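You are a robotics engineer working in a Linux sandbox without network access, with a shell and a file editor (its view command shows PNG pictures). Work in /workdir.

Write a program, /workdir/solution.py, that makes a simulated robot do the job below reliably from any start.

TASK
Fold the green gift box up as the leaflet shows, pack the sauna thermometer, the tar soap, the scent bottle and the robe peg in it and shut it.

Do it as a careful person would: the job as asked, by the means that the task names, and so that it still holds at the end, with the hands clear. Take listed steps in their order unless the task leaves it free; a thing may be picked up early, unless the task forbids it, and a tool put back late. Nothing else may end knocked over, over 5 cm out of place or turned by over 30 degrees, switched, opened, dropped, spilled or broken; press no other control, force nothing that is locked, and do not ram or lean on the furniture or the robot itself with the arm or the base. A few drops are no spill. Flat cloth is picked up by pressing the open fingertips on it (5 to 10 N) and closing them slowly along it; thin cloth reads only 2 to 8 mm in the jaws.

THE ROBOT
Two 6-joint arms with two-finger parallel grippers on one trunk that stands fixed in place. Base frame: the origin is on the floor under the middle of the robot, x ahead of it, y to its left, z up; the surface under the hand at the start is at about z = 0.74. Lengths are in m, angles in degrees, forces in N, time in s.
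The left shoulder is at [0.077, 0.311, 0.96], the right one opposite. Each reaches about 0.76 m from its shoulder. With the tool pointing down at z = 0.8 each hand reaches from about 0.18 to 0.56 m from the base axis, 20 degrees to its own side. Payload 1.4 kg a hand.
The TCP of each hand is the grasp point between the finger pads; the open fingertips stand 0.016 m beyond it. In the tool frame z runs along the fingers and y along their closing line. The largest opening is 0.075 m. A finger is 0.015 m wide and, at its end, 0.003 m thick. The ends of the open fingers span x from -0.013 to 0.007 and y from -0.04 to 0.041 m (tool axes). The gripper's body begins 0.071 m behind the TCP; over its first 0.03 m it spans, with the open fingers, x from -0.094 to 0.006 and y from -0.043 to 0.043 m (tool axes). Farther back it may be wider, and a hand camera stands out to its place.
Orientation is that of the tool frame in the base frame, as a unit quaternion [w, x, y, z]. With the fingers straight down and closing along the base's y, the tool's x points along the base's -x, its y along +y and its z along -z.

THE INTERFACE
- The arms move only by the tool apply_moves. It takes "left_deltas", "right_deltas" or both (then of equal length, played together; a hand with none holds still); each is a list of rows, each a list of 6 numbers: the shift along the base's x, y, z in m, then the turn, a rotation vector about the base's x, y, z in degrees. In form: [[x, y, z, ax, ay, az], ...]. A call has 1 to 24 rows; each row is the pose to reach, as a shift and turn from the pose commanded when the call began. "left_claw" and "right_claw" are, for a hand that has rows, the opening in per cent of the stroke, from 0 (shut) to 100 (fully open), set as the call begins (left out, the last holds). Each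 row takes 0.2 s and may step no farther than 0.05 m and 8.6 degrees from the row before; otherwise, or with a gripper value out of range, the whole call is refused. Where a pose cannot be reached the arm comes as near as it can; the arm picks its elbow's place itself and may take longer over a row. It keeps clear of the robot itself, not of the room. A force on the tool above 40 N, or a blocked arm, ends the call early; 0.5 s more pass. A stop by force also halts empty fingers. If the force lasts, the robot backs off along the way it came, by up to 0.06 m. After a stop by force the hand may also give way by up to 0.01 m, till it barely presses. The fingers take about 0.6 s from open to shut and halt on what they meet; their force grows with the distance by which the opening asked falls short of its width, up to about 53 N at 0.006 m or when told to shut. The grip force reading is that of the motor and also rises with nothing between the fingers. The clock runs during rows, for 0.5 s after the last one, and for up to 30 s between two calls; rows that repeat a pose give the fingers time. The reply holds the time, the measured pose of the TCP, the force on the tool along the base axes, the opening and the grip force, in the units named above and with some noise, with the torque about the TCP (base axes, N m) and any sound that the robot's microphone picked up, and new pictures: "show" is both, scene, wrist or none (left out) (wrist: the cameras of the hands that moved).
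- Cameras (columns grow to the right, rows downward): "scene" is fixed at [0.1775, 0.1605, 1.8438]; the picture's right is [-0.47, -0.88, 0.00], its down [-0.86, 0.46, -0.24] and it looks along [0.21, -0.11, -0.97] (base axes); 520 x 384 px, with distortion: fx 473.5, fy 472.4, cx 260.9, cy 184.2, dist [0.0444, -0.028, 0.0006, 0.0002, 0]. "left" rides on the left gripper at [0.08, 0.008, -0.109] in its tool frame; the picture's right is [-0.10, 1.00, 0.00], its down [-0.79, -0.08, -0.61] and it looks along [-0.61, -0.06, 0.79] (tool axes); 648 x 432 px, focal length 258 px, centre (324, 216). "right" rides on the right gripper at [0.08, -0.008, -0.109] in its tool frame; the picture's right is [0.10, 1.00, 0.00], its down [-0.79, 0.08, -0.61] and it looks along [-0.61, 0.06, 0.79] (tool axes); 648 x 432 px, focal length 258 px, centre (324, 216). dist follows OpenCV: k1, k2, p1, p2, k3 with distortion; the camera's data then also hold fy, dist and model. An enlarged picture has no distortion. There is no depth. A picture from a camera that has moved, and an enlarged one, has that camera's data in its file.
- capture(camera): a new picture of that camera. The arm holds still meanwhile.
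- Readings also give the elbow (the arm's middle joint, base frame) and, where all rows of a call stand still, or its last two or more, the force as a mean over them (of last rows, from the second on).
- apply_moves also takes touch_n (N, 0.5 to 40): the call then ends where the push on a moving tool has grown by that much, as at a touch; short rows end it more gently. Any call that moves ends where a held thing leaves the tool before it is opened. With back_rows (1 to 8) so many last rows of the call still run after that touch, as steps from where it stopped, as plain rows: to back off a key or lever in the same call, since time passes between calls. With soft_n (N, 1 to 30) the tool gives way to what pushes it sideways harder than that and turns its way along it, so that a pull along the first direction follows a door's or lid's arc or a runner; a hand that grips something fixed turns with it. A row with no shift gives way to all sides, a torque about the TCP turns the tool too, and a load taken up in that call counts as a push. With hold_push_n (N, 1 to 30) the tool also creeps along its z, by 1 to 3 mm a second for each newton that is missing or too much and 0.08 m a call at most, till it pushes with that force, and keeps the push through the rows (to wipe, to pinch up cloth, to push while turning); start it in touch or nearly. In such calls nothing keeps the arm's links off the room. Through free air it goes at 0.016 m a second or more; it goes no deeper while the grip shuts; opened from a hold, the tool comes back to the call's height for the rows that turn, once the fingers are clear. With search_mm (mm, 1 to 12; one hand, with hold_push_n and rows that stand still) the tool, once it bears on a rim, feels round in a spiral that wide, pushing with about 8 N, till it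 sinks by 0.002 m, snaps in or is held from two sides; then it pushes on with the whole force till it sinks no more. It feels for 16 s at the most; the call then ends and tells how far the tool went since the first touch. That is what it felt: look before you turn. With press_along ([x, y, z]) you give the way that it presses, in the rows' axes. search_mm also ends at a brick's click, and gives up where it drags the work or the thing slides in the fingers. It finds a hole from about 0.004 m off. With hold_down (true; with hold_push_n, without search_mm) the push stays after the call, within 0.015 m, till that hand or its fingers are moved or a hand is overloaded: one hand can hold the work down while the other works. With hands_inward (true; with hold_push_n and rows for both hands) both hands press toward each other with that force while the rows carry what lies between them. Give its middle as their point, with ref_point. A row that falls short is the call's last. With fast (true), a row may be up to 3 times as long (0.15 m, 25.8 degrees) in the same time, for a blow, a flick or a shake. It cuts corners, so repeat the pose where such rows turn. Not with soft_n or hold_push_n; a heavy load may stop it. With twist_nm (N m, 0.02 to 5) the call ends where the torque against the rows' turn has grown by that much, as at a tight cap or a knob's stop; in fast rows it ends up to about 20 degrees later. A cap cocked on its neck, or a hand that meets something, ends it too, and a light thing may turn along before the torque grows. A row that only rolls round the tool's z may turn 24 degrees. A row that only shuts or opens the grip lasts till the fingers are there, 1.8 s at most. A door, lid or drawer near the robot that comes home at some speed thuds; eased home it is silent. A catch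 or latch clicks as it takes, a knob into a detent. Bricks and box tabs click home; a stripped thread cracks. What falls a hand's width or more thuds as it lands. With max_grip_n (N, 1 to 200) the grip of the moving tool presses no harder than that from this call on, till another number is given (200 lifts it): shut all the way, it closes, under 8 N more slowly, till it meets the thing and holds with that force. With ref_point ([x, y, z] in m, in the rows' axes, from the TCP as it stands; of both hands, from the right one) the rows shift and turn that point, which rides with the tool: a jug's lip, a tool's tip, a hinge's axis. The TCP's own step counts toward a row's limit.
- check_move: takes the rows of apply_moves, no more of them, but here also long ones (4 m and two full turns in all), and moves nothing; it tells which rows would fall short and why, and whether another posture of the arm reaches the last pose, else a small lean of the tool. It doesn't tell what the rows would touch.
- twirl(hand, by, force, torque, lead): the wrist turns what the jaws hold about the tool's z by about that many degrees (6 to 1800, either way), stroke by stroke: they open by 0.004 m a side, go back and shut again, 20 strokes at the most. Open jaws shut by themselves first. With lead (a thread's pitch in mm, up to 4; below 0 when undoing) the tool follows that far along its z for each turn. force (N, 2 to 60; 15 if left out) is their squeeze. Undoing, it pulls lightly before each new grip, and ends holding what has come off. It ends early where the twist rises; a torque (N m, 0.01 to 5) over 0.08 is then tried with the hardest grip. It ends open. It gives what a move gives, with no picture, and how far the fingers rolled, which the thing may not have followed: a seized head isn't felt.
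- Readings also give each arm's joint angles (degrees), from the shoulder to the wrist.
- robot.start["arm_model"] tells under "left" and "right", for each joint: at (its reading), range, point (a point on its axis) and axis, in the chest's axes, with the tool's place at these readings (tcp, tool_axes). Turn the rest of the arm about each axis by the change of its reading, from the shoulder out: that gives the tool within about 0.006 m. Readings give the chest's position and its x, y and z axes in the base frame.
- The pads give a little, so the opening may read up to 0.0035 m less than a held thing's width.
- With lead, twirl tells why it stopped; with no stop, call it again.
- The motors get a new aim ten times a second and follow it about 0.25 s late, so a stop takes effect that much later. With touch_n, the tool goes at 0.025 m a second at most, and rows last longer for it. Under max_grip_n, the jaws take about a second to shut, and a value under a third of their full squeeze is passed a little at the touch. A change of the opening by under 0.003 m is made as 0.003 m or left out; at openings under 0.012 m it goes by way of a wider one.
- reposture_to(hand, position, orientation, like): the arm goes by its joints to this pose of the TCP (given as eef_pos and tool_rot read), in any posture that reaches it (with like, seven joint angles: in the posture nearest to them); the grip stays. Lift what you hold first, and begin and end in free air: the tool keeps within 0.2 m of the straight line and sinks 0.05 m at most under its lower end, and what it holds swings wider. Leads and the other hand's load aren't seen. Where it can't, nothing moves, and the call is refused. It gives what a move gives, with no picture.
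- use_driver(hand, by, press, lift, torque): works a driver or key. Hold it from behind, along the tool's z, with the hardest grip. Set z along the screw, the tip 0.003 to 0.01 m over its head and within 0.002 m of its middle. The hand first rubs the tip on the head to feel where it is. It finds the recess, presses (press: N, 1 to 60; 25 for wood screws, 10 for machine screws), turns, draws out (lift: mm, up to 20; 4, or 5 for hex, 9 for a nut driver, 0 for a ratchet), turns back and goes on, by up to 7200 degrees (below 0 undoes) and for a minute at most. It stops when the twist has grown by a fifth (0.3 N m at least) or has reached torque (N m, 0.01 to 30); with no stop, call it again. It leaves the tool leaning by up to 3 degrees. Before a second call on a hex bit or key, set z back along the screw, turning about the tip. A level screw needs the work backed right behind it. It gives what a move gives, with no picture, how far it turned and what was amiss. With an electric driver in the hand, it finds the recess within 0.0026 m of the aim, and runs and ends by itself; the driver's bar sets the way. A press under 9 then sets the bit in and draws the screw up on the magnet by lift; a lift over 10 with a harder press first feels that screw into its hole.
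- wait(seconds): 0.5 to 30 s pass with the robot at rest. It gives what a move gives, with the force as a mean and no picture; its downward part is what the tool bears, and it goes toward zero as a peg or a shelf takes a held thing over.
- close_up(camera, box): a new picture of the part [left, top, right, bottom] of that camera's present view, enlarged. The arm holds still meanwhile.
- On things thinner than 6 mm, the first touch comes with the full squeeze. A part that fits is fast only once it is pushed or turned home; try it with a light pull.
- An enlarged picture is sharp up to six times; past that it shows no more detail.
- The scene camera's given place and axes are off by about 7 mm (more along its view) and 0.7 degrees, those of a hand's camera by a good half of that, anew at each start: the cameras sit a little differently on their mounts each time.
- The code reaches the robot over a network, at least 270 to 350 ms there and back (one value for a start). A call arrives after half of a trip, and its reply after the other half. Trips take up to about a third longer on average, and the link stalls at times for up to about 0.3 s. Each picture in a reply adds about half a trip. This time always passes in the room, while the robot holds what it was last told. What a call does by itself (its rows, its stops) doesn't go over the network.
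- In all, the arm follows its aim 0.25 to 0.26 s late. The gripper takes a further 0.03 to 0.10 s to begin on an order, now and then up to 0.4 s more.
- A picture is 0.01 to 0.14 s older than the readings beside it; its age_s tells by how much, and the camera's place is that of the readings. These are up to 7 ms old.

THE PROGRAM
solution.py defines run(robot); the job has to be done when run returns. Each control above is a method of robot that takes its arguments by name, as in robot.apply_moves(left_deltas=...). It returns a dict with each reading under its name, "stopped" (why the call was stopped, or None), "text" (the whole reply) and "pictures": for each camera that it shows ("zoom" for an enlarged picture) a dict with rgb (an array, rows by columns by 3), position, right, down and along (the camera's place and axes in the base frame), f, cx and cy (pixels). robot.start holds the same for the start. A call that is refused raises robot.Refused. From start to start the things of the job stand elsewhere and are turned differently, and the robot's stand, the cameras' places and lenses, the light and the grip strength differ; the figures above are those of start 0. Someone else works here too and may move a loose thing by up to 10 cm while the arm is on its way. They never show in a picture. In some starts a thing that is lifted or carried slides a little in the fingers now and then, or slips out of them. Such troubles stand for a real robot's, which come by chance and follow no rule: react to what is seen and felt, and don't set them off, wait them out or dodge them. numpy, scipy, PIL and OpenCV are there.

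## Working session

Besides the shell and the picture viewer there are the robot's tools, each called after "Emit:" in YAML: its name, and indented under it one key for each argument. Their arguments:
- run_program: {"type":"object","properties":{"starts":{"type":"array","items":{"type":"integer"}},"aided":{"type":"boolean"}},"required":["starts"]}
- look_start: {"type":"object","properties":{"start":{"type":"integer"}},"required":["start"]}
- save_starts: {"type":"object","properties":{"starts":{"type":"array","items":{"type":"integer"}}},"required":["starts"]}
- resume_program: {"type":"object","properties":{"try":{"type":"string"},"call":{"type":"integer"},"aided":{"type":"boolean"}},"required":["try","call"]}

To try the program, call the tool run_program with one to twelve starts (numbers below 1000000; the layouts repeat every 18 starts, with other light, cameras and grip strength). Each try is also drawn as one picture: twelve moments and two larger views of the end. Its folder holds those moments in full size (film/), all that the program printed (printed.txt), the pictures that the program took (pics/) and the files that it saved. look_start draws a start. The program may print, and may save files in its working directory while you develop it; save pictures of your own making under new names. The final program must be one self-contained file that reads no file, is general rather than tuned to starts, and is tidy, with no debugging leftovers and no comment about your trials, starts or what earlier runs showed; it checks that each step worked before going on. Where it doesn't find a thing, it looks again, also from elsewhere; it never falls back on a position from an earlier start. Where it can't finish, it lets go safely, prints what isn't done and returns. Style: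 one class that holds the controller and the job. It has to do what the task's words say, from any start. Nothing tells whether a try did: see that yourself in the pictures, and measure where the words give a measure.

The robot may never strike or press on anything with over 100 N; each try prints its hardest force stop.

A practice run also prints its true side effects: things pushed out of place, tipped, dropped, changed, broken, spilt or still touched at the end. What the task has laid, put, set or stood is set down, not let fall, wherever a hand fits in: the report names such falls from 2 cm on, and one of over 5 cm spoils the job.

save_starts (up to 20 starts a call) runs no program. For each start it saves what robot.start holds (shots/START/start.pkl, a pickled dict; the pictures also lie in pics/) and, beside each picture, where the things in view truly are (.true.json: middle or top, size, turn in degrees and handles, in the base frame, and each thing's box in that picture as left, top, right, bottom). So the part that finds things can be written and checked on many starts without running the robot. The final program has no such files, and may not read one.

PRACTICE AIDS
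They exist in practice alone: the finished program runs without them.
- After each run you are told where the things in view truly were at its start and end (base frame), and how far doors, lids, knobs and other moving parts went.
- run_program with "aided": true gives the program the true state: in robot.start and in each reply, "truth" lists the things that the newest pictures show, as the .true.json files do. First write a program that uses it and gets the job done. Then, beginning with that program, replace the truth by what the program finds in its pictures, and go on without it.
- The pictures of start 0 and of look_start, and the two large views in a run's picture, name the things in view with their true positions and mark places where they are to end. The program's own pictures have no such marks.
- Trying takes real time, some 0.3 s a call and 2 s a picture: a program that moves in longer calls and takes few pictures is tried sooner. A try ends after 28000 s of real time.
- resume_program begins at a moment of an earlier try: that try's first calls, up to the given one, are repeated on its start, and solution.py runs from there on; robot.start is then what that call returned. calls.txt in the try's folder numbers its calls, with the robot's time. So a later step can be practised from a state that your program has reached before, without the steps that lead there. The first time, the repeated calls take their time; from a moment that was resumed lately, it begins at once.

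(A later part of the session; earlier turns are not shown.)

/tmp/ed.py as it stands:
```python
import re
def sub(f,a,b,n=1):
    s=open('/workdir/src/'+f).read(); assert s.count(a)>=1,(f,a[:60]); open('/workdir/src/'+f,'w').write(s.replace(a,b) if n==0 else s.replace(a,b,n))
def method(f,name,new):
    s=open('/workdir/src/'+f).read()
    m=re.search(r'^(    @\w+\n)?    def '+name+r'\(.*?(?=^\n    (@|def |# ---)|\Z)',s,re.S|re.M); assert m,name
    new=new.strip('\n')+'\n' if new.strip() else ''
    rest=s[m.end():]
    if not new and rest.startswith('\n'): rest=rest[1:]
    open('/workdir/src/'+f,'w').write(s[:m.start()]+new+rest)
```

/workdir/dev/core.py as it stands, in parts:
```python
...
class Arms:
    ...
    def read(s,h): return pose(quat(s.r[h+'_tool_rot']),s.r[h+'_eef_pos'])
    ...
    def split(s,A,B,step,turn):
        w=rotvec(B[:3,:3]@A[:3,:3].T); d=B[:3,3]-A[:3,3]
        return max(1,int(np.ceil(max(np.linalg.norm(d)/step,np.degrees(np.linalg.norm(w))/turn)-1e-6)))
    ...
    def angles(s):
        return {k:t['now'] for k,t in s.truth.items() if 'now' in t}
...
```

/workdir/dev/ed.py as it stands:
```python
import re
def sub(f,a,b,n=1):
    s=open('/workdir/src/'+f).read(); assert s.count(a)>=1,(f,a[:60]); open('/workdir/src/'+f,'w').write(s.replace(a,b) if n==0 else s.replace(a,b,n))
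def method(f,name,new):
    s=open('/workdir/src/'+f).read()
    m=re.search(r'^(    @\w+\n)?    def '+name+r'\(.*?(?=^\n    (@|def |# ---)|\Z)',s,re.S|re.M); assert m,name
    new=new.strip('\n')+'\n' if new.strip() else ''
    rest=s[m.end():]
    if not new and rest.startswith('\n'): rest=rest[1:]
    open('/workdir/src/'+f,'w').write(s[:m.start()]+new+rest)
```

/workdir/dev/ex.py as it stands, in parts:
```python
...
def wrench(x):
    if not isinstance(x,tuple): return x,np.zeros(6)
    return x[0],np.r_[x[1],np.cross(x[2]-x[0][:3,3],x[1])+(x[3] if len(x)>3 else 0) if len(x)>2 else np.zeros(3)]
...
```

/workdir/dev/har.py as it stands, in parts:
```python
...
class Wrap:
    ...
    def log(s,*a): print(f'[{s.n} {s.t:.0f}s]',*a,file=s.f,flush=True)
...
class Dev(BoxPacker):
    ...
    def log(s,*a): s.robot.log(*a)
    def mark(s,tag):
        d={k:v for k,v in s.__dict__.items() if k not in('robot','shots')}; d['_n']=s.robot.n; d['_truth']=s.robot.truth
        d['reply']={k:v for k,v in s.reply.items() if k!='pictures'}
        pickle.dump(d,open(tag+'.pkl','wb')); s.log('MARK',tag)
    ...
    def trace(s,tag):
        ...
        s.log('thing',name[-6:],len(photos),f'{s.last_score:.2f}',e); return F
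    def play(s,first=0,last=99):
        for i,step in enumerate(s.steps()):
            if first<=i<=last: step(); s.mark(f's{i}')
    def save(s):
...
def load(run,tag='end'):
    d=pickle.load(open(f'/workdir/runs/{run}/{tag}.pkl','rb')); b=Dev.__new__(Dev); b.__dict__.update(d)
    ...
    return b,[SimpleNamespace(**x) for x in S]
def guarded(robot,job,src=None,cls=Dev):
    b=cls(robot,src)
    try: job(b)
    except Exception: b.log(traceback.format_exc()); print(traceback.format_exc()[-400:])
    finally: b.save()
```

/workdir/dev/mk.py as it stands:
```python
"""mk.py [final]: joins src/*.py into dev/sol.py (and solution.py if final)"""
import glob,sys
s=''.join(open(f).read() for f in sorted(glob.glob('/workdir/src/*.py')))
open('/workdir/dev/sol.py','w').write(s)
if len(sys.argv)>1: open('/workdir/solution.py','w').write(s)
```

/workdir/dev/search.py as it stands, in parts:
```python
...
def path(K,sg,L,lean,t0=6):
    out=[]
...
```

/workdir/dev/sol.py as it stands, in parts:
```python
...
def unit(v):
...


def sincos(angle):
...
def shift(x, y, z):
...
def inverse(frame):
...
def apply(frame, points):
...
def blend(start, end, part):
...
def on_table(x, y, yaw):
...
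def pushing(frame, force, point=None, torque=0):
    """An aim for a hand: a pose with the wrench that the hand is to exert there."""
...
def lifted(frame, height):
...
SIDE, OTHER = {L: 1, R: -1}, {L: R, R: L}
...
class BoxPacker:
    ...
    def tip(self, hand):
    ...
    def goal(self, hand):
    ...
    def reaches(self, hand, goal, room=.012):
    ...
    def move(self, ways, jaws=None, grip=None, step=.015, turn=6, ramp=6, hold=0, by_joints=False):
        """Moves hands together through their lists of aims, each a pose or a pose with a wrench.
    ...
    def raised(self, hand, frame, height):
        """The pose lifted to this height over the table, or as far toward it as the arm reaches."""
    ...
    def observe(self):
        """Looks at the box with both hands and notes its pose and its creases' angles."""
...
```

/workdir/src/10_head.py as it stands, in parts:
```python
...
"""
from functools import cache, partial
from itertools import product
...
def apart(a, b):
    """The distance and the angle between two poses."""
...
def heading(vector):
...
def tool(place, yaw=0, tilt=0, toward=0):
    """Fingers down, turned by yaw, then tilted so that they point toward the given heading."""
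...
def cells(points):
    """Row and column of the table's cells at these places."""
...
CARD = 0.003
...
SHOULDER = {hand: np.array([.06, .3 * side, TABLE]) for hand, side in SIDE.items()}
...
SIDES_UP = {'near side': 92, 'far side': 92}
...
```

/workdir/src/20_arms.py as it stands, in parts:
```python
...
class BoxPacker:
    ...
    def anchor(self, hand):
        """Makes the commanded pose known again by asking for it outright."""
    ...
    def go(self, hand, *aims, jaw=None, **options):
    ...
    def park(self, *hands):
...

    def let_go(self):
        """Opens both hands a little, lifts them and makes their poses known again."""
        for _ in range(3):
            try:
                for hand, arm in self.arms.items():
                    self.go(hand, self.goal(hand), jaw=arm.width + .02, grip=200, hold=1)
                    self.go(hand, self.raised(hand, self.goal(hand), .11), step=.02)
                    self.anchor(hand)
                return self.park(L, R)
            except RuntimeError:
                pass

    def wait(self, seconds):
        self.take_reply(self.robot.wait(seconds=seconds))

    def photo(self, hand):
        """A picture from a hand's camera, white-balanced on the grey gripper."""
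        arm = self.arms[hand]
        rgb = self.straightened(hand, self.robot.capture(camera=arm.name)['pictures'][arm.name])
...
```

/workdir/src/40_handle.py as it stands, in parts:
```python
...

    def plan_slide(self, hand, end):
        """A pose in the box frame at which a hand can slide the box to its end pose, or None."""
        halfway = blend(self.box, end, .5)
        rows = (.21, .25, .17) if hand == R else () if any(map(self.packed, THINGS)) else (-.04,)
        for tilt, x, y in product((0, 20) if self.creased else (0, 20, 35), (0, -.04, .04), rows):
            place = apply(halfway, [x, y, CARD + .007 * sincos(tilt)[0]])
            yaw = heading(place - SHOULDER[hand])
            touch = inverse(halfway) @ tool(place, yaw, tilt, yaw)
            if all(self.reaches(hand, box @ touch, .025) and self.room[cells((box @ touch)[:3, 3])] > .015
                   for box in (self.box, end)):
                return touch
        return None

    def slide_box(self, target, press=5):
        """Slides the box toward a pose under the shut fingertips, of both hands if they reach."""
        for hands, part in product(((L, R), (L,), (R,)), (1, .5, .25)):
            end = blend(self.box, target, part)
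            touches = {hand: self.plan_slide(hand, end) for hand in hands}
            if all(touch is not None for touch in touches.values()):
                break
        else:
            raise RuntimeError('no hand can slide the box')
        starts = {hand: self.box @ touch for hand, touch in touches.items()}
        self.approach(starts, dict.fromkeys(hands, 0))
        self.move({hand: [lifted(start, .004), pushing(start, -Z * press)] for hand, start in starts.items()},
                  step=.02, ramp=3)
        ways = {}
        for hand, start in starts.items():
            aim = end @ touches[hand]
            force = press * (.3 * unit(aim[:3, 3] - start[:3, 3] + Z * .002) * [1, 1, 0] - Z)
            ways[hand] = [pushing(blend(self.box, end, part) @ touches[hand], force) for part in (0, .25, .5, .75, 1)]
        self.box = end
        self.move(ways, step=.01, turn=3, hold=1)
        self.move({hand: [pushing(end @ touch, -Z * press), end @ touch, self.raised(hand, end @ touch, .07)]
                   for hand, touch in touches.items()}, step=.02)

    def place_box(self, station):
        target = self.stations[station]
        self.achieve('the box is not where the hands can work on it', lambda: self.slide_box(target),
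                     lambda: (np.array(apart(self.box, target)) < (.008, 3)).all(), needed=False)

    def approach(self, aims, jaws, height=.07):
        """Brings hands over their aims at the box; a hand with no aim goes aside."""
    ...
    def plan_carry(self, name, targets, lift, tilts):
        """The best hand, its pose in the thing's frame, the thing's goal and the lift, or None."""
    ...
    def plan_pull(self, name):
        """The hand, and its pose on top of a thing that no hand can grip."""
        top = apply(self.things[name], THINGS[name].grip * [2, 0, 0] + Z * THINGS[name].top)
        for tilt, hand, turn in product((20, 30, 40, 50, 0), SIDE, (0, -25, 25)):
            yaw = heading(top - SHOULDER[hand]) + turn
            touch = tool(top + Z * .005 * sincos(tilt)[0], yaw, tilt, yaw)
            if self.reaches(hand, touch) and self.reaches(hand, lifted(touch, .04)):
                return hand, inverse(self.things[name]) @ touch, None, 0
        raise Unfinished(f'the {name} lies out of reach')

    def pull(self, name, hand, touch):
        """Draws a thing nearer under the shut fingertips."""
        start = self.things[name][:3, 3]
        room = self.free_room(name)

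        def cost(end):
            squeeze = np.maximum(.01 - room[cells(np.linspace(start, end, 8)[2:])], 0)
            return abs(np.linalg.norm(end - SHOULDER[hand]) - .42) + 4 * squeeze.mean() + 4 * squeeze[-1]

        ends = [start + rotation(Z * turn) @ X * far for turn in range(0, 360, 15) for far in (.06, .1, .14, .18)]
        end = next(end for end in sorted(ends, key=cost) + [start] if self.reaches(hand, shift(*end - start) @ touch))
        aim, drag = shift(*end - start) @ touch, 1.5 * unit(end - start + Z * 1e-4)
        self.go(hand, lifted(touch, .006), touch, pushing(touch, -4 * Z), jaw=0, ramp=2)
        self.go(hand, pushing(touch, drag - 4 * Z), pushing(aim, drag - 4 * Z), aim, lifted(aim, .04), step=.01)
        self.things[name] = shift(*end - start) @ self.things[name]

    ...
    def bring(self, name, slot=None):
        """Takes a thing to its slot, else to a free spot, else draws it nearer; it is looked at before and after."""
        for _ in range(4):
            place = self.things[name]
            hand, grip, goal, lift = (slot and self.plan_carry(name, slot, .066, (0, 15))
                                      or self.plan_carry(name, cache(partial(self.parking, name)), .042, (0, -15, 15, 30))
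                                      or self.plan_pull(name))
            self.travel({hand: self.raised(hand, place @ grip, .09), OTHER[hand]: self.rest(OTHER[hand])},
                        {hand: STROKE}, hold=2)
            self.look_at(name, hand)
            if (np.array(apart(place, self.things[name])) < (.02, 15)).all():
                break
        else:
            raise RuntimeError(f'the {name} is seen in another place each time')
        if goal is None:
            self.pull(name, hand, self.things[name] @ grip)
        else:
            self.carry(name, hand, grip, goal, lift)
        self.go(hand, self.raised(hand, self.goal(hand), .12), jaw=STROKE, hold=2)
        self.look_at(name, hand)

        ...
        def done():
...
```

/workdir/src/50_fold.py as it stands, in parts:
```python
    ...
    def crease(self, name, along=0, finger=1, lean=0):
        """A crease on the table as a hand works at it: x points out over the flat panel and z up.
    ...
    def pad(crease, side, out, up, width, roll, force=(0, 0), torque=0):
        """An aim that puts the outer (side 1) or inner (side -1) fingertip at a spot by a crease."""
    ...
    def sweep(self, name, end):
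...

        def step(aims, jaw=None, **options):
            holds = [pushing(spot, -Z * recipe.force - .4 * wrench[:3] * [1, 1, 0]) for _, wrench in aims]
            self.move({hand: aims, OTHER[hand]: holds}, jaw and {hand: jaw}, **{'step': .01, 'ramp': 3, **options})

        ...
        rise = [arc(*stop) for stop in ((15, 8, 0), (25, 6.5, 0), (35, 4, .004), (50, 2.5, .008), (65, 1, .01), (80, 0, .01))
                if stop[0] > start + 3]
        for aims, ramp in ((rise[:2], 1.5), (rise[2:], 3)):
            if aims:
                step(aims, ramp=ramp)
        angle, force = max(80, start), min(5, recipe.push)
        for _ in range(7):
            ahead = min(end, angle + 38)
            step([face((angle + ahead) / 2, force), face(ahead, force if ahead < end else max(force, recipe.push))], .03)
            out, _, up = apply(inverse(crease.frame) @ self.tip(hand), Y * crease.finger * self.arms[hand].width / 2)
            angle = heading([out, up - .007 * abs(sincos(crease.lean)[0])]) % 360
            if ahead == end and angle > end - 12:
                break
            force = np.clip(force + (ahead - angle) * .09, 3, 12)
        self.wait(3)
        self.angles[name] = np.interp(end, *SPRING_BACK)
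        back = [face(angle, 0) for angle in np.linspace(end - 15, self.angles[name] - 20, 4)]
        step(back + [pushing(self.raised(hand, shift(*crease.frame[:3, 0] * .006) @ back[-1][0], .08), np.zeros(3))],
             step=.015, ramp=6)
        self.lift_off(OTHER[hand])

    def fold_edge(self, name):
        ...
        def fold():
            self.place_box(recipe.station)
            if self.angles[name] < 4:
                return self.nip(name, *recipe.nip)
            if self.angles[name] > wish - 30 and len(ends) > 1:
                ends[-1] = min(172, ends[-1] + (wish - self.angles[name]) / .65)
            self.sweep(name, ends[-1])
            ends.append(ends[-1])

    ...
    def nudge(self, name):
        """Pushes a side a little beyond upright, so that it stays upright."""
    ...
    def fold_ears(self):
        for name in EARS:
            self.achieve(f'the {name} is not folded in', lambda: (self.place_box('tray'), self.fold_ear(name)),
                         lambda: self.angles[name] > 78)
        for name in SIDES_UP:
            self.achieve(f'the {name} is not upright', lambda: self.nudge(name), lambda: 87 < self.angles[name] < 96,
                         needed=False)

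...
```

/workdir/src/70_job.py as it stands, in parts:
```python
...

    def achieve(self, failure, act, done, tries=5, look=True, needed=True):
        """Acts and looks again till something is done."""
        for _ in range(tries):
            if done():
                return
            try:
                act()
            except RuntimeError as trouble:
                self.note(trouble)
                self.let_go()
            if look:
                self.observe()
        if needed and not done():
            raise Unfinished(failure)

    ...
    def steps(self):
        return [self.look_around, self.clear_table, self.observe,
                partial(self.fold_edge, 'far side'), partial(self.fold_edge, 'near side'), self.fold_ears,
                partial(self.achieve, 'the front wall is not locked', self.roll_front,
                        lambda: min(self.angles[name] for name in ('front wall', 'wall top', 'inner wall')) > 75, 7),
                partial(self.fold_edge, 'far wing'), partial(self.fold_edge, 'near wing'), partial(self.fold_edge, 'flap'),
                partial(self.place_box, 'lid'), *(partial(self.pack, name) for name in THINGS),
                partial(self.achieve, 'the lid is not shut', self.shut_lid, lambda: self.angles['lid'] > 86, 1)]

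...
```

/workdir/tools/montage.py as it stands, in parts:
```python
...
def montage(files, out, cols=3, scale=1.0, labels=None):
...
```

```bash
cd /workdir && for s in 0 3; do echo "== $s"; cat runs/081_start$s/log.txt | grep -v "^  \|Traceback" | cut -c1-220 | head -70; done
```

```text
== 0
[61 140s] cal 20 20 [2.  3.5 3.7]
[61 140s] align [0.6384 0.3136] -1.02
[61 140s] cal 20 20 [2.1 3.4 3.7]
[61 140s] align [0.4662 0.2773] -1.02
[61 140s] cal 20 20 [2.1 3.4 3.7]
[61 140s] align [0.4584 0.2685] -1.02
[61 140s] thing ometer 8 0.81 err 1,-2,-0 at 0.53,0.20 tilt 0
[61 140s] thing r soap 8 0.88 err -6,2,1 at 0.47,0.36 tilt 0
[61 140s] thing bottle 8 0.88 err 4,1,-0 at 0.25,-0.39 tilt 0
[61 140s] thing be peg 8 0.93 err -3,0,-103 at 0.38,-0.39 tilt 0
[61 140s] MARK s0
[63 173s] thing be peg 1 0.91 err -2,-0,-103 at 0.38,-0.39 tilt 0
[73 191s] thing be peg 1 0.94 err -2,1,-112 at 0.38,-0.42 tilt 0
[75 196s] thing bottle 1 0.85 err 4,-0,-1 at 0.25,-0.39 tilt 0
[77 204s] TROUBLE the scent bottle is not in the fingers | achieve:1457><lambda>:1123>bring:1100>carry:1064
[86 219s] thing bottle 1 0.81 err 6,-0,1 at 0.18,-0.32 tilt 0
sol.Unfinished: the scent bottle lies out of reach

[86 219s] MARK end
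== 3
[61 139s] cal 16 10 [  3.  134.  293.9]
[61 139s] align [-0.6835  1.8926] 0.32
[61 139s] cal 20 20 [2.5 4.1 5.1]
[61 139s] align [-3.1396  1.8769] 0.36
[61 139s] cal 20 20 [2.4 4.1 5.1]
[61 139s] align [-3.1605  1.9071] 0.35
[61 139s] thing ometer 8 0.84 err -9,-3,-0 at 0.43,0.37 tilt 0
[61 139s] thing r soap 8 0.80 err 4,-5,1 at 0.26,0.35 tilt 0
[61 139s] thing bottle 8 0.79 err -6,-5,-1 at 0.50,-0.36 tilt 0
[61 139s] thing be peg 8 0.92 err 2,7,178 at 0.35,-0.40 tilt 0
[61 139s] MARK s0
[63 172s] thing be peg 1 0.90 err 1,5,178 at 0.35,-0.39 tilt 0
[73 190s] thing be peg 1 0.91 err 1,6,174 at 0.34,-0.44 tilt 0
[75 194s] thing bottle 1 0.87 err -2,-5,-1 at 0.51,-0.36 tilt 0
[85 214s] thing bottle 1 0.85 err 4,-7,1 at 0.36,-0.58 tilt 0
[87 220s] thing ometer 1 0.83 err -8,-1,-1 at 0.44,0.37 tilt 0
[97 241s] thing ometer 1 0.88 err -3,-6,0 at 0.44,0.42 tilt 0
[99 245s] thing r soap 1 0.80 err 3,-4,-0 at 0.26,0.35 tilt 0
[109 265s] thing r soap 1 0.84 err -0,-7,-1 at 0.30,0.48 tilt 0
[109 265s] MARK s1
[112 272s] seen box 0.279,0.068,172 
[112 272s] MARK s2
[120 289s] seen box 0.317,0.018,184 
[128 305s] seen box 0.328,0.005,187 
[136 320s] seen box 0.329,0.003,188 
[146 341s] seen box 0.330,0.002,188 fs=10
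[160 377s] seen box 0.330,0.004,188 fs=91 ffe=-40 fbe=-40
[160 377s] MARK s3
[168 393s] seen box 0.342,0.035,185 fs=91 ffe=-40 fbe=-40
[176 408s] seen box 0.349,0.048,183 fs=90 ffe=-40 fbe=-40
[184 422s] seen box 0.352,0.052,182 fs=90 ffe=-36 fbe=-40
[192 437s] seen box 0.352,0.052,181 fs=90 ffe=-36 fbe=-40
[200 452s] seen box 0.353,0.053,181 fs=90 ffe=-35 fbe=-40
[203 460s] TEXT ["right hand out of reach, approached as far as the arm can: row 5 (row 5: the arm would meet the robot's body; short by 0.007 m and 1.0 degrees)"] rows 10 fold_edge:1252>achieve:1457>fold:1246>nip:1170
[203 460s] TROUBLE a hand fell short of its pose | achieve:1457>fold:1246>nip:1170>go:524>move:498>send:521
[213 477s] seen box 0.353,0.053,181 fs=90 ffe=-35 fbe=-40
[216 485s] TEXT ["right hand out of reach, approached as far as the arm can: row 6 (row 6: the arm would meet the robot's body; short by 0.004 m and 0.0 degrees)"] rows 10 fold_edge:1252>achieve:1457>fold:1246>nip:1170
[216 485s] TROUBLE a hand fell short of its pose | achieve:1457>fold:1246>nip:1170>go:524>move:498>send:521
[226 502s] seen box 0.353,0.053,181 fs=90 ffe=-35 fbe=-40
[229 510s] TEXT ["right hand out of reach, approached as far as the arm can: row 6 (row 6: the arm would meet the robot's body; short by 0.007 m and 0.0 degrees)"] rows 10 fold_edge:1252>achieve:1457>fold:1246>nip:1170
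[229 510s] TROUBLE a hand fell short of its pose | achieve:1457>fold:1246>nip:1170>go:524>move:498>send:521
[239 527s] seen box 0.353,0.053,181 fs=90 ffe=-35 fbe=-40
[242 534s] TEXT ["right hand out of reach, approached as far as the arm can: row 5 (row 5: the arm would meet the robot's body; short by 0.006 m and 1.0 degrees)"] rows 10 fold_edge:1252>achieve:1457>fold:1246>nip:1170
[242 534s] TROUBLE a hand fell short of its pose | achieve:1457>fold:1246>nip:1170>go:524>move:498>send:521
[252 551s] seen box 0.353,0.053,181 fs=90 ffe=-35 fbe=-40
[255 558s] TEXT ["right hand out of reach, approached as far as the arm can: row 5 (row 5: the arm would meet the robot's body; short by 0.004 m and 0.0 degrees)"] rows 10 fold_edge:1252>achieve:1457>fold:1246>nip:1170
[255 558s] TROUBLE a hand fell short of its pose | achieve:1457>fold:1246>nip:1170>go:524>move:498>send:521
[265 575s] seen box 0.353,0.053,181 fs=90 ffe=-35 fbe=-40
[268 583s] TEXT ["right hand out of reach, approached as far as the arm can: row 5 (row 5: the arm would meet the robot's body; short by 0.008 m and 1.0 degrees)"] rows 10 fold_edge:1252>achieve:1457>fold:1246>nip:1170
[268 583s] TROUBLE a hand fell short of its pose | achieve:1457>fold:1246>nip:1170>go:524>move:498>send:521
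[278 600s] seen box 0.353,0.053,181 fs=90 ffe=-35 fbe=-40
[281 607s] TEXT ["right hand out of reach, approached as far as the arm can: row 5 (row 5: the arm would meet the robot's body; short by 0.008 m and 1.0 degrees)"] rows 10 fold_edge:1252>achieve:1457>fold:1246>nip:1170
[281 607s] TROUBLE a hand fell short of its pose | achieve:1457>fold:1246>nip:1170>go:524>move:498>send:521
[291 624s] seen box 0.353,0.053,181 fs=90 ffe=-35 fbe=-40
[294 631s] TEXT ["right hand out of reach, approached as far as the arm can: row 5 (row 5: the arm would meet the robot's body; short by 0.005 m and 1.0 degrees)"] rows 10 fold_edge:1252>achieve:1457>fold:1246>nip:1170
[294 631s] TROUBLE a hand fell short of its pose | achieve:1457>fold:1246>nip:1170>go:524>move:498>send:521
[304 648s] seen box 0.353,0.053,181 fs=90 ffe=-35 fbe=-40
[307 656s] TEXT ["right hand out of reach, approached as far as the arm can: row 5 (row 5: the arm would meet the robot's body; short by 0.005 m and 1.0 degrees)"] rows 10 fold_edge:1252>achieve:1457>fold:1246>nip:1170
[307 656s] TROUBLE a hand fell short of its pose | achieve:1457>fold:1246>nip:1170>go:524>move:498>send:521
[317 673s] seen box 0.353,0.053,181 fs=90 ffe=-35 fbe=-40
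sol.Unfinished: the near side is not folded up

[317 673s] MARK end
```

```bash
cd /workdir && cat > /tmp/v.py <<'E'
import sys; sys.path.insert(0,'/workdir/dev'); sys.path.insert(0,'/workdir/tools')
from har import *
from montage import montage
from PIL import Image
b,S=load('081_start0')
for x in S[28:]: print(x.n,x.hand,x.truth['scent bottle']['centre'],x.truth['scent bottle']['yaw'],'scent bottle' in x.fresh, x.tip[:3,3], x.tip[:3,2])
montage([Image.fromarray(x.rgb.astype(np.uint8)) for x in S[29:]],'view/a.png',3,.7,[str(x.n) for x in S[29:]])
E
python3 /tmp/v.py; sed -n 74,80p runs/081_start0/calls.txt | cut -c1-250
```

```text
63 right [0.255, -0.38, 0.752] -120.0 True [ 0.3789 -0.3868  0.8293] [-0.0043  0.0023 -1.    ]
73 right [0.255, -0.38, 0.752] -120.0 True [ 0.3795 -0.42    0.8608] [ 0.0037  0.0046 -1.    ]
75 right [0.255, -0.38, 0.752] -120.0 True [ 0.2528 -0.3814  0.8311] [ 0.0066  0.0051 -1.    ]
86 right [0.191, -0.311, 0.752] -126.0 True [ 0.2512 -0.3809  0.8311] [ 0.0058  0.0066 -1.    ]
74 196.2 s apply_moves
75 196.6 s capture
76 199.7 s apply_moves
77 203.7 s apply_moves
78 205.1 s apply_moves
79 206.2 s apply_moves
80 207.2 s reposture_to
```

View /workdir/view/a.png

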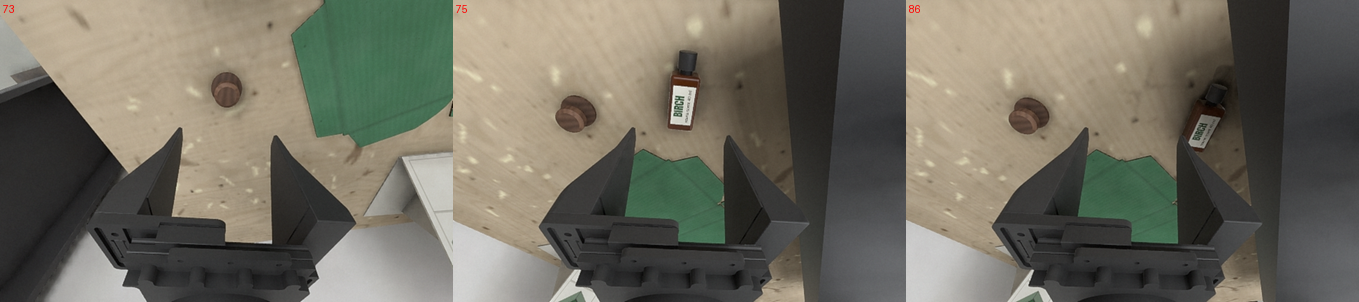

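```bash
cd /workdir && cat > /tmp/e1.py <<'E'
import sys; sys.path.insert(0,'/workdir/dev')
from ed import *
sub('40_handle.py',"""        ways = {}
        for hand, start in starts.items():
            aim = end @ touches[hand]
            force = press * (.3 * unit(aim[:3, 3] - start[:3, 3] + Z * .002) * [1, 1, 0] - Z)
            ways[hand] = [pushing(blend(self.box, end, part) @ touches[hand], force) for part in (0, .25, .5, .75, 1)]
        self.box = end
        self.move(ways, step=.01, turn=3, hold=1)
        self.move({hand: [pushing(end @ touch, -Z * press), end @ touch, self.raised(hand, end @ touch, .07)]
                   for hand, touch in touches.items()}, step=.02)
""","""        ends = {hand: end @ touch for hand, touch in touches.items()}
        wanted = {hand: apply(end @ inverse(self.box), self.tip(hand)[:3, 3]) for hand in hands}
        forces = {hand: press * (.4 * unit((ends[hand] - starts[hand])[:3, 3] + Z * .002) * [1, 1, 0] - Z) for hand in hands}
        ways = {hand: [pushing(blend(self.box, end, part) @ touch, forces[hand]) for part in (0, .25, .5, .75, 1)]
                for hand, touch in touches.items()}
        self.box = end
        for _ in range(4):
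            self.move(ways, step=.01, turn=3, hold=1)
            misses = {hand: (wanted[hand] - self.tip(hand)[:3, 3]) * [1, 1, 0] for hand in hands}
            self.trace(f'slide {[(m[:2]*1000).round() for m in misses.values()]}')
            if np.abs(list(misses.values())).max() < .002:
                break
            ways = {hand: [pushing(shift(*misses[hand].clip(-.012, .012)) @ self.goal(hand), forces[hand])] for hand in hands}
        self.move({hand: [pushing(aim, -Z * press), aim, self.raised(hand, aim, .07)] for hand, aim in ends.items()},
                  step=.02)
""")
sub('40_handle.py',"(0, -15, 15, 30))","(0, -15, 15, 30, -30))")
sub('40_handle.py',"product((20, 30, 40, 50, 0), SIDE, (0, -25, 25))","product((20, 30, 40, 50, 0, -20, -35), SIDE, (0, -25, 25, -50, 50))")
sub('40_handle.py',"Z * .005 * sincos(tilt)[0]","Z * .005 * abs(sincos(tilt)[0])")
E
python3 /tmp/e1.py; python3 dev/mk.py; cat > /tmp/v.py <<'E'
import sys; sys.path.insert(0,'/workdir/dev')
from har import *
b,S=load('081_start0')
name='scent bottle'
for x in (.17,.19,.21,.23):
  for y in (-.31,-.2,-.42,-.1):
    o=''
    for yaw in range(0,180,30):
        b.things[name]=on_table(x,y,yaw)
        p=b.plan_carry(name,cache(partial(b.parking,name)),.042,(0,-15,15,30,-30))
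        if p: o+=' c%3d'%np.degrees(np.arccos(-p[1][2,2]))
        else:
            try: p=b.plan_pull(name); o+=' p%3d'%np.degrees(np.arccos(-p[1][2,2]))
            except Unfinished: o+=' ----'
    print(x,y,o)
E
time python3 /tmp/v.py
```

```text
0.17 -0.31  ---- ---- ---- ---- ---- p 35
0.17 -0.2  ---- ---- ---- ---- ---- ----
0.17 -0.42  ---- p 35 p 20 p 19 p 19 c 14
0.17 -0.1  ---- ---- ---- ---- ---- p 35
0.19 -0.31  c 14 ---- p 35 p 19 p 19 c 14
0.19 -0.2  c 14 ---- ---- p  0 p  0 c 14
0.19 -0.42  c 14 p 20 p  0 p  0 p  0 c 14
0.19 -0.1  c 14 ---- p 19 p  0 p  0 c 14
0.21 -0.31  c 14 c 14 p 19 p  0 c 29 c 14
0.21 -0.2  c 14 c 14 p  0 p  0 c 29 c 14
0.21 -0.42  c 14 c 14 p  0 p  0 c 14 c 14
0.21 -0.1  c 14 c 14 p  0 p  0 c 29 c 14
0.23 -0.31  c 14 c 14 c 14 p  0 c 14 c 14
0.23 -0.2  c 14 c 14 c 14 p 50 c 14 c 14
0.23 -0.42  c 14 c 14 c  0 c 29 c 14 c 14
0.23 -0.1  c 14 c 14 c 14 p 50 c 14 c 14
real	0m14.958s
user	0m14.758s
sys	0m0.361s
```

```bash
cd /workdir && cat > /tmp/e1.py <<'E'
import sys; sys.path.insert(0,'/workdir/dev')
from ed import *
sub('40_handle.py',"(20, 30, 40, 50, 0, -20, -35)","(20, 0, -20, 30, -35, 40, 50)")
sub('40_handle.py',"if self.reaches(hand, touch) and self.reaches(hand, lifted(touch, .04)):","if self.reaches(hand, touch, 0) and self.reaches(hand, lifted(touch, .04), 0):")
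sub('40_handle.py',"if self.reaches(hand, shift(*end - start) @ touch))","if self.reaches(hand, shift(*end - start) @ touch, 0))")
s=open('/workdir/dev/har.py').read()
s=s.replace("""            if first<=i<=last: step(); s.mark(f's{i}')""","""            if first<=i<=last: s.step=i; step(); s.step=i+1; s.mark(f's{i}')""")
s=s.replace("def play(s,first=0,last=99):\n","def play(s,last=99,first=None):\n        first=getattr(s,'step',0) if first is None else first\n")
s=s.replace("""def guarded(robot,job,src=None,cls=Dev):
""","""def source(robot):
    import glob,re
    t=robot.start['t']
    if t<1: return None
    for f in sorted(glob.glob('/workdir/runs/*/log.txt'))[::-1]:
        for m in list(re.finditer(r'^\\[\\d+ (\\d+)s\\] MARK (\\w+)',open(f).read(),re.M))[::-1]:
            if abs(int(m[1])-t)<3:
                p=f[14:-7]+m[2]; r=pickle.load(open(f'/workdir/runs/{p}.pkl','rb'))['reply']
                if all(np.abs(np.subtract(r[k],robot.start[k])).max()<.002 for k in('left_eef_pos','right_eef_pos')): return p
    raise Exception('no checkpoint')
def guarded(robot,job,src=None,cls=Dev):
    src=src or source(robot)
""")
s=s.replace("print(traceback.format_exc()[-400:])","print(traceback.format_exc().split('\\n')[-2])")
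open('/workdir/dev/har.py','w').write(s)
E
python3 /tmp/e1.py; python3 dev/mk.py; cat > solution.py <<'E'
import sys; sys.path.insert(0,'/workdir/dev')
from har import *
def run(robot): guarded(robot,lambda b:b.play(9,1))
E
cat > tools/lg <<'E'
#!/bin/bash
# lg [run prefix] : compact logs of the last run
r=${1:-$(ls /workdir/runs | tail -1 | cut -c1-3)}
for d in /workdir/runs/${r}*; do echo "== $(basename $d)"; grep -v "^  \|Traceback\|^$\| align \|MARK" $d/log.txt | sed 's/array//g; s/achieve:[0-9]*>//g; s/<lambda>:[0-9]*>//g; s/>go:[0-9]*//; s/>move:[0-9]*>send:[0-9]*//; s/out of reach, approached as far as the arm can: //' | grep -v "${V:-ZZZZ}" | cut -c1-${W:-200} | tail -${N:-70}; grep MARK $d/log.txt | sed 's/\[\([0-9]*\) .*MARK \(.*\)/\2@\1/' | tr '\n' ' '; echo; done
E
chmod +x tools/lg
```

```text
(no output)
```

Emit:
resume_program:
  try: "081_start0"
  call: 86
  aided: true

```text
start 0: the program ran to its end; ended at 501 s after 140 calls; force stops 0; side effects: wj box is still touched; picture: runs/082_start0/film.png
truly, at the start (base frame, m): green gift box middle [0.347, 0.009, 0.741], turned -166.0 degrees; sauna thermometer middle [0.52, 0.206, 0.752], turned 115.0 degrees; green gift box inside top [0.348, 0.008, 0.743], turned -166.0 degrees; tar soap middle [0.466, 0.365, 0.752], turned -55.0 degrees; scent bottle middle [0.255, -0.38, 0.752], turned -120.0 degrees; robe peg middle [0.385, -0.379, 0.755], turned 104.0 degrees; green gift box lid middle [0.396, -0.191, 0.741], turned to 0.0 degrees (shut 90.0, open 0.0); green gift box right lid wing middle [0.285, -0.222, 0.741], turned to 0.0 degrees (shut 90.0, open 0.0); green gift box back wall middle [0.372, -0.094, 0.741], turned to -0.0 degrees (shut 90.0, open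 0.0); green gift box right back ear middle [0.25, -0.123, 0.741], turned to 0.0 degrees (shut 90.0, open 0.0); green gift box lid flap middle [0.419, -0.284, 0.741], turned to 0.0 degrees (shut 90.0, open 0.0); green gift box left lid wing middle [0.509, -0.167, 0.741], turned to 0.0 degrees (shut 90.0, open 0.0); green gift box left back ear middle [0.494, -0.063, 0.741], turned to 0.0 degrees (shut 90.0, open 0.0); green gift box right side middle [0.225, -0.021, 0.741], turned to 0.0 degrees (shut 90.0, open 0.0); green gift box left side middle [0.469, 0.039, 0.741], turned to 0.0 degrees (shut 90.0, open 0.0); green gift box front wall middle [0.322, 0.112, 0.741], turned to -0.0 degrees (shut 90.0, open 0.0)
truly, at the end (base frame, m): green gift box middle [0.375, 0.052, 0.741], turned 177.0 degrees; sauna thermometer middle [0.289, 0.437, 0.752], turned -147.0 degrees; green gift box inside top [0.375, 0.05, 0.743], turned 177.0 degrees; tar soap middle [0.452, 0.422, 0.752], turned 18.0 degrees; scent bottle middle [0.285, -0.466, 0.752], turned -126.0 degrees; robe peg middle [0.388, -0.411, 0.755], turned 113.0 degrees; green gift box right side middle [0.271, 0.058, 0.766], turned to 84.8 degrees (shut 90.0, open 0.0); green gift box left side middle [0.476, 0.046, 0.766], turned to 90.0 degrees (shut 90.0, open 0.0); green gift box back wall middle [0.369, -0.053, 0.742], turned to 0.1 degrees (shut 90.0, open 0.0); green gift box right front ear middle [0.277, 0.165, 0.765], turned to -0.3 degrees (shut 90.0, open 0.0); green gift box left back ear middle [0.488, -0.054, 0.765], turned to -38.8 degrees (shut 90.0, open 0.0); green gift box front wall middle [0.381, 0.158, 0.742], turned to 0.1 degrees (shut 90.0, open 0.0); green gift box right back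 ear middle [0.265, -0.047, 0.765], turned to -0.3 degrees (shut 90.0, open 0.0); green gift box wall top middle [0.382, 0.185, 0.742], turned to -0.0 degrees (shut 90.0, open 0.0); green gift box left front ear middle [0.5, 0.146, 0.766], turned to -38.7 degrees (shut 90.0, open 0.0); green gift box inner wall middle [0.384, 0.212, 0.742], turned to -0.0 degrees (shut 90.0, open 0.0)
truly, parts that move: green gift box lid turns from 90 (shut) to 0 (open) degrees: 0 at the start, -0.2 to 0 on the way, -0.1 at the end; green gift box right lid wing turns from 90 (shut) to 0 (open) degrees: 0 at the start, 0 to 0.2 on the way, 0.2 at the end; green gift box back wall turns from 90 (shut) to 0 (open) degrees: -0 at the start, -0 to 0.2 on the way, 0.1 at the end; green gift box right back ear turns from 90 (shut) to 0 (open) degrees: 0 at the start, -6.2 to 0.4 on the way, -0.3 at the end; green gift box lid flap turns from 90 (shut) to 0 (open) degrees: 0 at the start, 0 to 0.2 on the way, 0.2 at the end; green gift box left lid wing turns from 90 (shut) to 0 (open) degrees: 0 at the start, 0 to 0.2 on the way, 0.2 at the end; green gift box left back ear turns from 90 (shut) to 0 (open) degrees: 0 at the start, -75.3 to 0.3 on the way, -38.8 at the end; green gift box right side turns from 90 (shut) to 0 (open) degrees: 0 at the start, 0 to 139.3 on the way, 84.8 at the end
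RuntimeError: a hand fell short of its pose
```

```bash
cd /workdir && tools/lg
```

```text
== 082_start0
[88 224s] thing bottle 1 0.76 err 4,-1,1 at 0.18,-0.32 tilt 0
[92 235s] thing bottle 1 0.89 err 5,0,0 at 0.27,-0.47 tilt 0
[94 240s] thing r soap 1 0.80 err -5,2,1 at 0.47,0.36 tilt 0
[104 260s] thing r soap 1 0.85 err -0,6,0 at 0.46,0.42 tilt 0
[106 266s] thing ometer 1 0.78 err 0,-1,-2 at 0.52,0.20 tilt 0
[116 287s] thing ometer 1 0.84 err -6,-7,1 at 0.30,0.44 tilt 0
[119 293s] seen box 0.348,0.003,193 
[123 303s] slide [([1., 1.]), ([-2.,  2.])] box 0.359,0.020,189  e [ 5  1 -1] [ 0 -1 -1]
[124 304s] slide [([-0., -0.]), ([-2.,  1.])] box 0.360,0.021,189  e [ 4  1 -1] [-3  0 -1]
[125 305s] slide [([-0., -0.]), ([-2.,  1.])] box 0.360,0.021,189  e [ 4  1 -1] [-4  1 -1]
[129 311s] seen box 0.360,0.021,189 
[133 320s] slide [([ 2., -0.]), ([-2.,  1.])] box 0.364,0.025,188  e [ 5  1 -1] [ 0 -1 -1]
[134 321s] slide [([ 1., -1.]), ([-2.,  0.])] box 0.365,0.026,187  e [ 6 -1 -1] [-2 -1 -1]
[138 327s] seen box 0.365,0.026,187 
[148 348s] seen box 0.368,0.027,187 fs=12
[162 384s] seen box 0.368,0.028,187 fs=90 ffe=-39 fbe=-39
[166 394s] slide [([ 1., -0.]), ([-4.,  1.])] box 0.372,0.040,182 fs=90 ffe=-39 fbe=-39 e [ 2 -1 -1] [-2  0  0]
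[167 396s] slide [([ 1., -1.]), ([-1., -0.])] box 0.372,0.040,181 fs=90 ffe=-39 fbe=-39 e [ 3 -2 -1] [-3 -1  0]
[171 401s] seen box 0.372,0.040,181 fs=90 ffe=-39 fbe=-39
[175 410s] slide [([ 2., -1.]), ([-7., -1.])] box 0.374,0.044,179 fs=90 ffe=-39 fbe=-39 e [ 4 -2 -1] [-5  0  0]
[176 412s] slide [([ 1., -1.]), ([-1., -2.])] box 0.375,0.045,179 fs=90 ffe=-39 fbe=-39 e [ 5 -2 -1] [-6 -2  0]
[180 418s] seen box 0.375,0.045,178 fs=90 ffe=-39 fbe=-39
[184 426s] slide [([ 4., -1.]), ([-6.,  0.])] box 0.376,0.045,177 fs=90 ffe=-39 fbe=-39 e [ 4 -2 -1] [-4  0  0]
[185 428s] slide [([ 2., -1.]), ([ 0., -1.])] box 0.376,0.046,177 fs=90 ffe=-39 fbe=-39 e [ 7 -2 -1] [-4  0  0]
[186 429s] slide [([ 1., -0.]), ([ 0., -1.])] box 0.377,0.046,177 fs=90 ffe=-39 fbe=-39 e [ 8 -2 -1] [-3 -1  0]
[190 435s] seen box 0.377,0.046,177 fs=90 ffe=-39 fbe=-39
[194 444s] slide [([ 3., -2.]), ([-4., -0.])] box 0.377,0.046,176 fs=90 ffe=-39 fbe=-39 e [ 4 -3 -1] [-2  1  0]
[195 445s] slide [([ 3., -2.]), ([-2., -1.])] box 0.377,0.046,176 fs=90 ffe=-39 fbe=-39 e [ 7 -4 -1] [-4  0  0]
[196 446s] slide [([ 2., -1.]), ([-1., -1.])] box 0.377,0.046,176 fs=90 ffe=-39 fbe=-39 e [ 9 -5 -1] [-5 -1  0]
[197 448s] slide [([ 2., -1.]), ([ 0., -0.])] box 0.378,0.045,176 fs=90 ffe=-39 fbe=-39 e [11 -6 -1] [-4 -1  0]
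[201 453s] seen box 0.378,0.045,176 fs=90 ffe=-39 fbe=-39
[211 475s] seen box 0.376,0.046,176 ns=13 fs=90 ffe=-39 fbe=-39
[219 492s] TEXT ['left hand row 2 (row 2: the arm would meet the other arm; short by 0.004 m and 0.0 degrees)'] rows 4 fold_edge:1258>fold:1255>sweep:1230>step:1202
[219 492s] TROUBLE a hand fell short of its pose | fold:1255>sweep:1230>step:1202
[221 495s] TEXT ['left hand row 1 (row 1: the arm would meet the other arm; short by 0.027 m and 1.0 degrees)'] rows 4 fold_edge:1258>let_go:566
[223 498s] TEXT ['left hand row 1 (row 1: the arm would meet the other arm; short by 0.027 m and 1.0 degrees)'] rows 4 fold_edge:1258>let_go:566
[225 500s] TEXT ['left hand row 1 (row 1: the arm would meet the other arm; short by 0.026 m and 1.0 degrees)'] rows 4 fold_edge:1258>let_go:566
[226 501s] TEXT ['left hand row 1 (row 1: the arm would meet the other arm; short by 0.02 m and 1.0 degrees)'] rows 16 fold_edge:1258>observe:859>travel:550
RuntimeError: a hand fell short of its pose
s1@116 s2@119 s3@162 end@226 
```

```bash
cd /workdir && grep -h -o "out of reach[^]]*" runs/*/log.txt runs/*/printed.txt 2>/dev/null | sed 's/[0-9]\+\(\.[0-9]*\)\?/N/g' | cut -c1-260 | sort | uniq -c | sort -rn | head -12; grep -h -o "out of reach[^]]*" runs/0[5-7]*/printed.txt | grep "rows" | head -3 | cut -c1-300
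```

```text
     23 out of reach, approached as far as the arm can: row N (row N: the arm would meet the robot's body; short by N m and N degrees)"
     18 out of reach, approached as far as the arm can: row N (row N: the arm would meet the other arm; short by N m and N degrees)'
      8 out of reach
      2 out of reach, approached as far as the arm can: row N (row N: the arm would meet the robot's body; short by N m and N degrees)", 'stopped in row N (right hand): the arm was blocked (hand on something outside); the commanded pose is now the measured one'
      2 out of reach')
      1 out of reach, approached as far as the arm can: row N (row N: the arm would meet the robot's body; short by N m and N degrees)", 'stopped in row N (right hand): the force on the tool passed its limit at N N (the readings are from after the stop); the commanded
      1 out of reach, approached as far as the arm can: row N (row N: the arm would meet the other arm; short by N m and N degrees)', 'stops so far: N'
```

```bash
cd /workdir && cat > /tmp/e1.py <<'E'
import sys; sys.path.insert(0,'/workdir/dev')
from ed import *
method('40_handle.py','plan_slide','''
    def plan_slide(self, hand, end):
        """A pose in the box frame at which a hand can slide the flat blank to its end pose, or None."""
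        halfway = blend(self.box, end, .5)
        for tilt, y, x in product((0, 20, 35), (-.15, -.1, -.04) if hand == L else (.27, .22, .17), (0, -.05, .05)):
            place = apply(halfway, [x, y, CARD + .007 * sincos(tilt)[0]])
            yaw = heading(place - SHOULDER[hand])
            touch = inverse(halfway) @ tool(place, yaw, tilt, yaw)
            if all(self.reaches(hand, box @ touch, .025) and self.room[cells((box @ touch)[:3, 3])] > .015
                   for box in (self.box, end)):
                return touch
        return None
''')
method('40_handle.py','slide_box','''
    def slide_blank(self, target):
        """Slides the flat blank toward a pose under the shut fingertips, of both hands if they reach."""
        distance, angle = apart(self.box, target)
        most = min(1.2, .13 / (distance + .004 * angle))
        for hands, part in product(((L, R), (L,), (R,)), (most, most / 2, most / 4)):
            end = blend(self.box, target, part)
            touches = {hand: self.plan_slide(hand, end) for hand in hands}
            if all(touch is not None for touch in touches.values()):
                break
        else:
            raise RuntimeError('no hand can slide the box')
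        starts, ends = ({hand: box @ touch for hand, touch in touches.items()} for box in (self.box, end))
        shifts = {hand: (ends[hand] - starts[hand])[:3, 3] for hand in hands}
        longest = np.linalg.norm(list(shifts.values()), axis=1).max()
        presses = {hand: -Z * (2 + 4 * np.linalg.norm(shifts[hand]) / longest) for hand in hands}
        forces = {hand: presses[hand] + 3.2 * shifts[hand] / longest for hand in hands}
        self.approach(starts, dict.fromkeys(hands, 0))
        self.move({hand: [lifted(starts[hand], .004), pushing(starts[hand], presses[hand])] for hand in hands},
                  step=.02, ramp=3)
        self.move({hand: [pushing(blend(self.box, end, part) @ touches[hand], forces[hand]) for part in (0, .25, .5, .75, 1)]
                   for hand in hands}, step=.008, turn=3, hold=1)
        self.trace(f'slid {end[:2,3]} {heading(end[:,0])%360:.0f} {[t[:2,3] for t in touches.values()]}')
        self.box = blend(self.box, end, .8)
        self.move({hand: [pushing(aim, presses[hand]), aim, self.raised(hand, aim, .07)] for hand, aim in ends.items()},
                  step=.02)

    def wall_grip(self, name, *where):
        """A hand's pose astride a wall that stands."""
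        sin, cos = sincos(self.angles[name])
        return self.pad(self.crease(name, *where), 1, .024 * cos / sin - .003 * (name == 'front wall'), .024, 0, 0)[0]

    def shift_box(self, target):
        """Slides the box toward a pose by one of its walls."""
        walls = ['front wall'] if self.angles['inner wall'] > 75 else [name for name in SIDES_UP if self.angles[name] > 70]
        for part, lean, hand, wall, along, finger in product((1, .5, .25), (0, 17, -17), SIDE, walls, (0, -.045, .045), (1, -1)):
            start, end = self.wall_grip(wall, along, finger, lean), blend(self.box, target, part)
            stops = [blend(self.box, end, part) @ inverse(self.box) @ start for part in (0, .33, .67, 1)]
            if all(self.reaches(hand, lifted(stop, up), .005) for stop in stops[::3] for up in (0, .04)):
                break
        else:
            raise RuntimeError('no hand can shift the box')
        self.approach({hand: start}, {hand: .03})
        self.go(hand, start)
        self.go(hand, start, jaw=0, grip=25, hold=2)
        self.go(hand, *stops, step=.015, turn=3, hold=1)
        self.box = end
        self.go(hand, stops[-1], stops[-1], jaw=.028, grip=200, hold=2)
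        self.go(hand, self.raised(hand, stops[-1], .08), step=.02)
''')
method('40_handle.py','place_box','''
    def place_box(self, station):
        target, act = self.stations[station], self.shift_box if self.angles['far side'] > 70 else self.slide_blank
        self.achieve(None, lambda: act(target), lambda: (np.array(apart(self.box, target)) < (.006, 2.5)).all(), tries=8)
''')
sub('70_job.py',"tries=5, look=True, needed=True):","tries=5, look=True):")
sub('70_job.py',"if needed and not done():","if failure and not done():")
sub('70_job.py','"""Acts and looks again till something is done."""','"""Acts and looks again till something is done; with no failure named, the job goes on without it."""')
sub('50_fold.py',"""self.achieve(f'the {name} is not upright', lambda: self.nudge(name), lambda: 87 < self.angles[name] < 96,
                         needed=False)""","""self.achieve(None, lambda: self.nudge(name), lambda: 87 < self.angles[name] < 96)""")
sub('50_fold.py',"""        def step(aims, jaw=None, **options):
            holds = [pushing(spot, -Z * recipe.force - .4 * wrench[:3] * [1, 1, 0]) for _, wrench in aims]
""","""        def step(aims, jaw=None, force=recipe.force, **options):
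            holds = [pushing(spot, -Z * force - .4 * wrench[:3] * [1, 1, 0]) for _, wrench in aims]
""")
sub('50_fold.py',"max(force, recipe.push))], .03)","max(force, recipe.push))], .03,\n                 recipe.force * (.75 if ahead < 125 else .5))")
sub('50_fold.py',"             step=.015, ramp=6)","             force=.4 * recipe.force, step=.015, ramp=6)")
sub('50_fold.py',"""            self.place_box(recipe.station)
            if self.angles[name] < 4:""","""            if name not in self.creased or self.angles[name] < 4 or apart(self.box, self.stations[recipe.station])[0] > .015:
                self.place_box(recipe.station)
            if self.angles[name] < 4:""")
method('20_arms.py','let_go','''
    def let_go(self):
        """Opens both hands a little, draws them back and makes their poses known again."""
        for opening in (.02, 0, 0):
            free = []
            for hand, arm in self.arms.items():
                with suppress(RuntimeError):
                    self.go(hand, self.goal(hand), jaw=arm.width + opening, grip=200, hold=1)
                with suppress(RuntimeError):
                    back = self.goal(hand) @ shift(0, 0, -.03)
                    self.go(hand, back, self.raised(hand, back, .11), step=.02)
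                    free.append(hand)
            if len(free) == 2:
                with suppress(RuntimeError):
                    for hand in free:
                        self.anchor(hand)
                    return self.park(L, R)
''')
sub('10_head.py',"from functools import","from contextlib import suppress\nfrom functools import")
sub('70_job.py',"""                self.let_go()
            if look:
                self.observe()
""","""                self.let_go()
            if look:
                self.observe()
""")
E
python3 /tmp/e1.py; python3 dev/mk.py; cat > solution.py <<'E'
import sys; sys.path.insert(0,'/workdir/dev')
from har import *
def run(robot): guarded(robot,lambda b:b.play(9,3))
E
```

```text
(no output)
```

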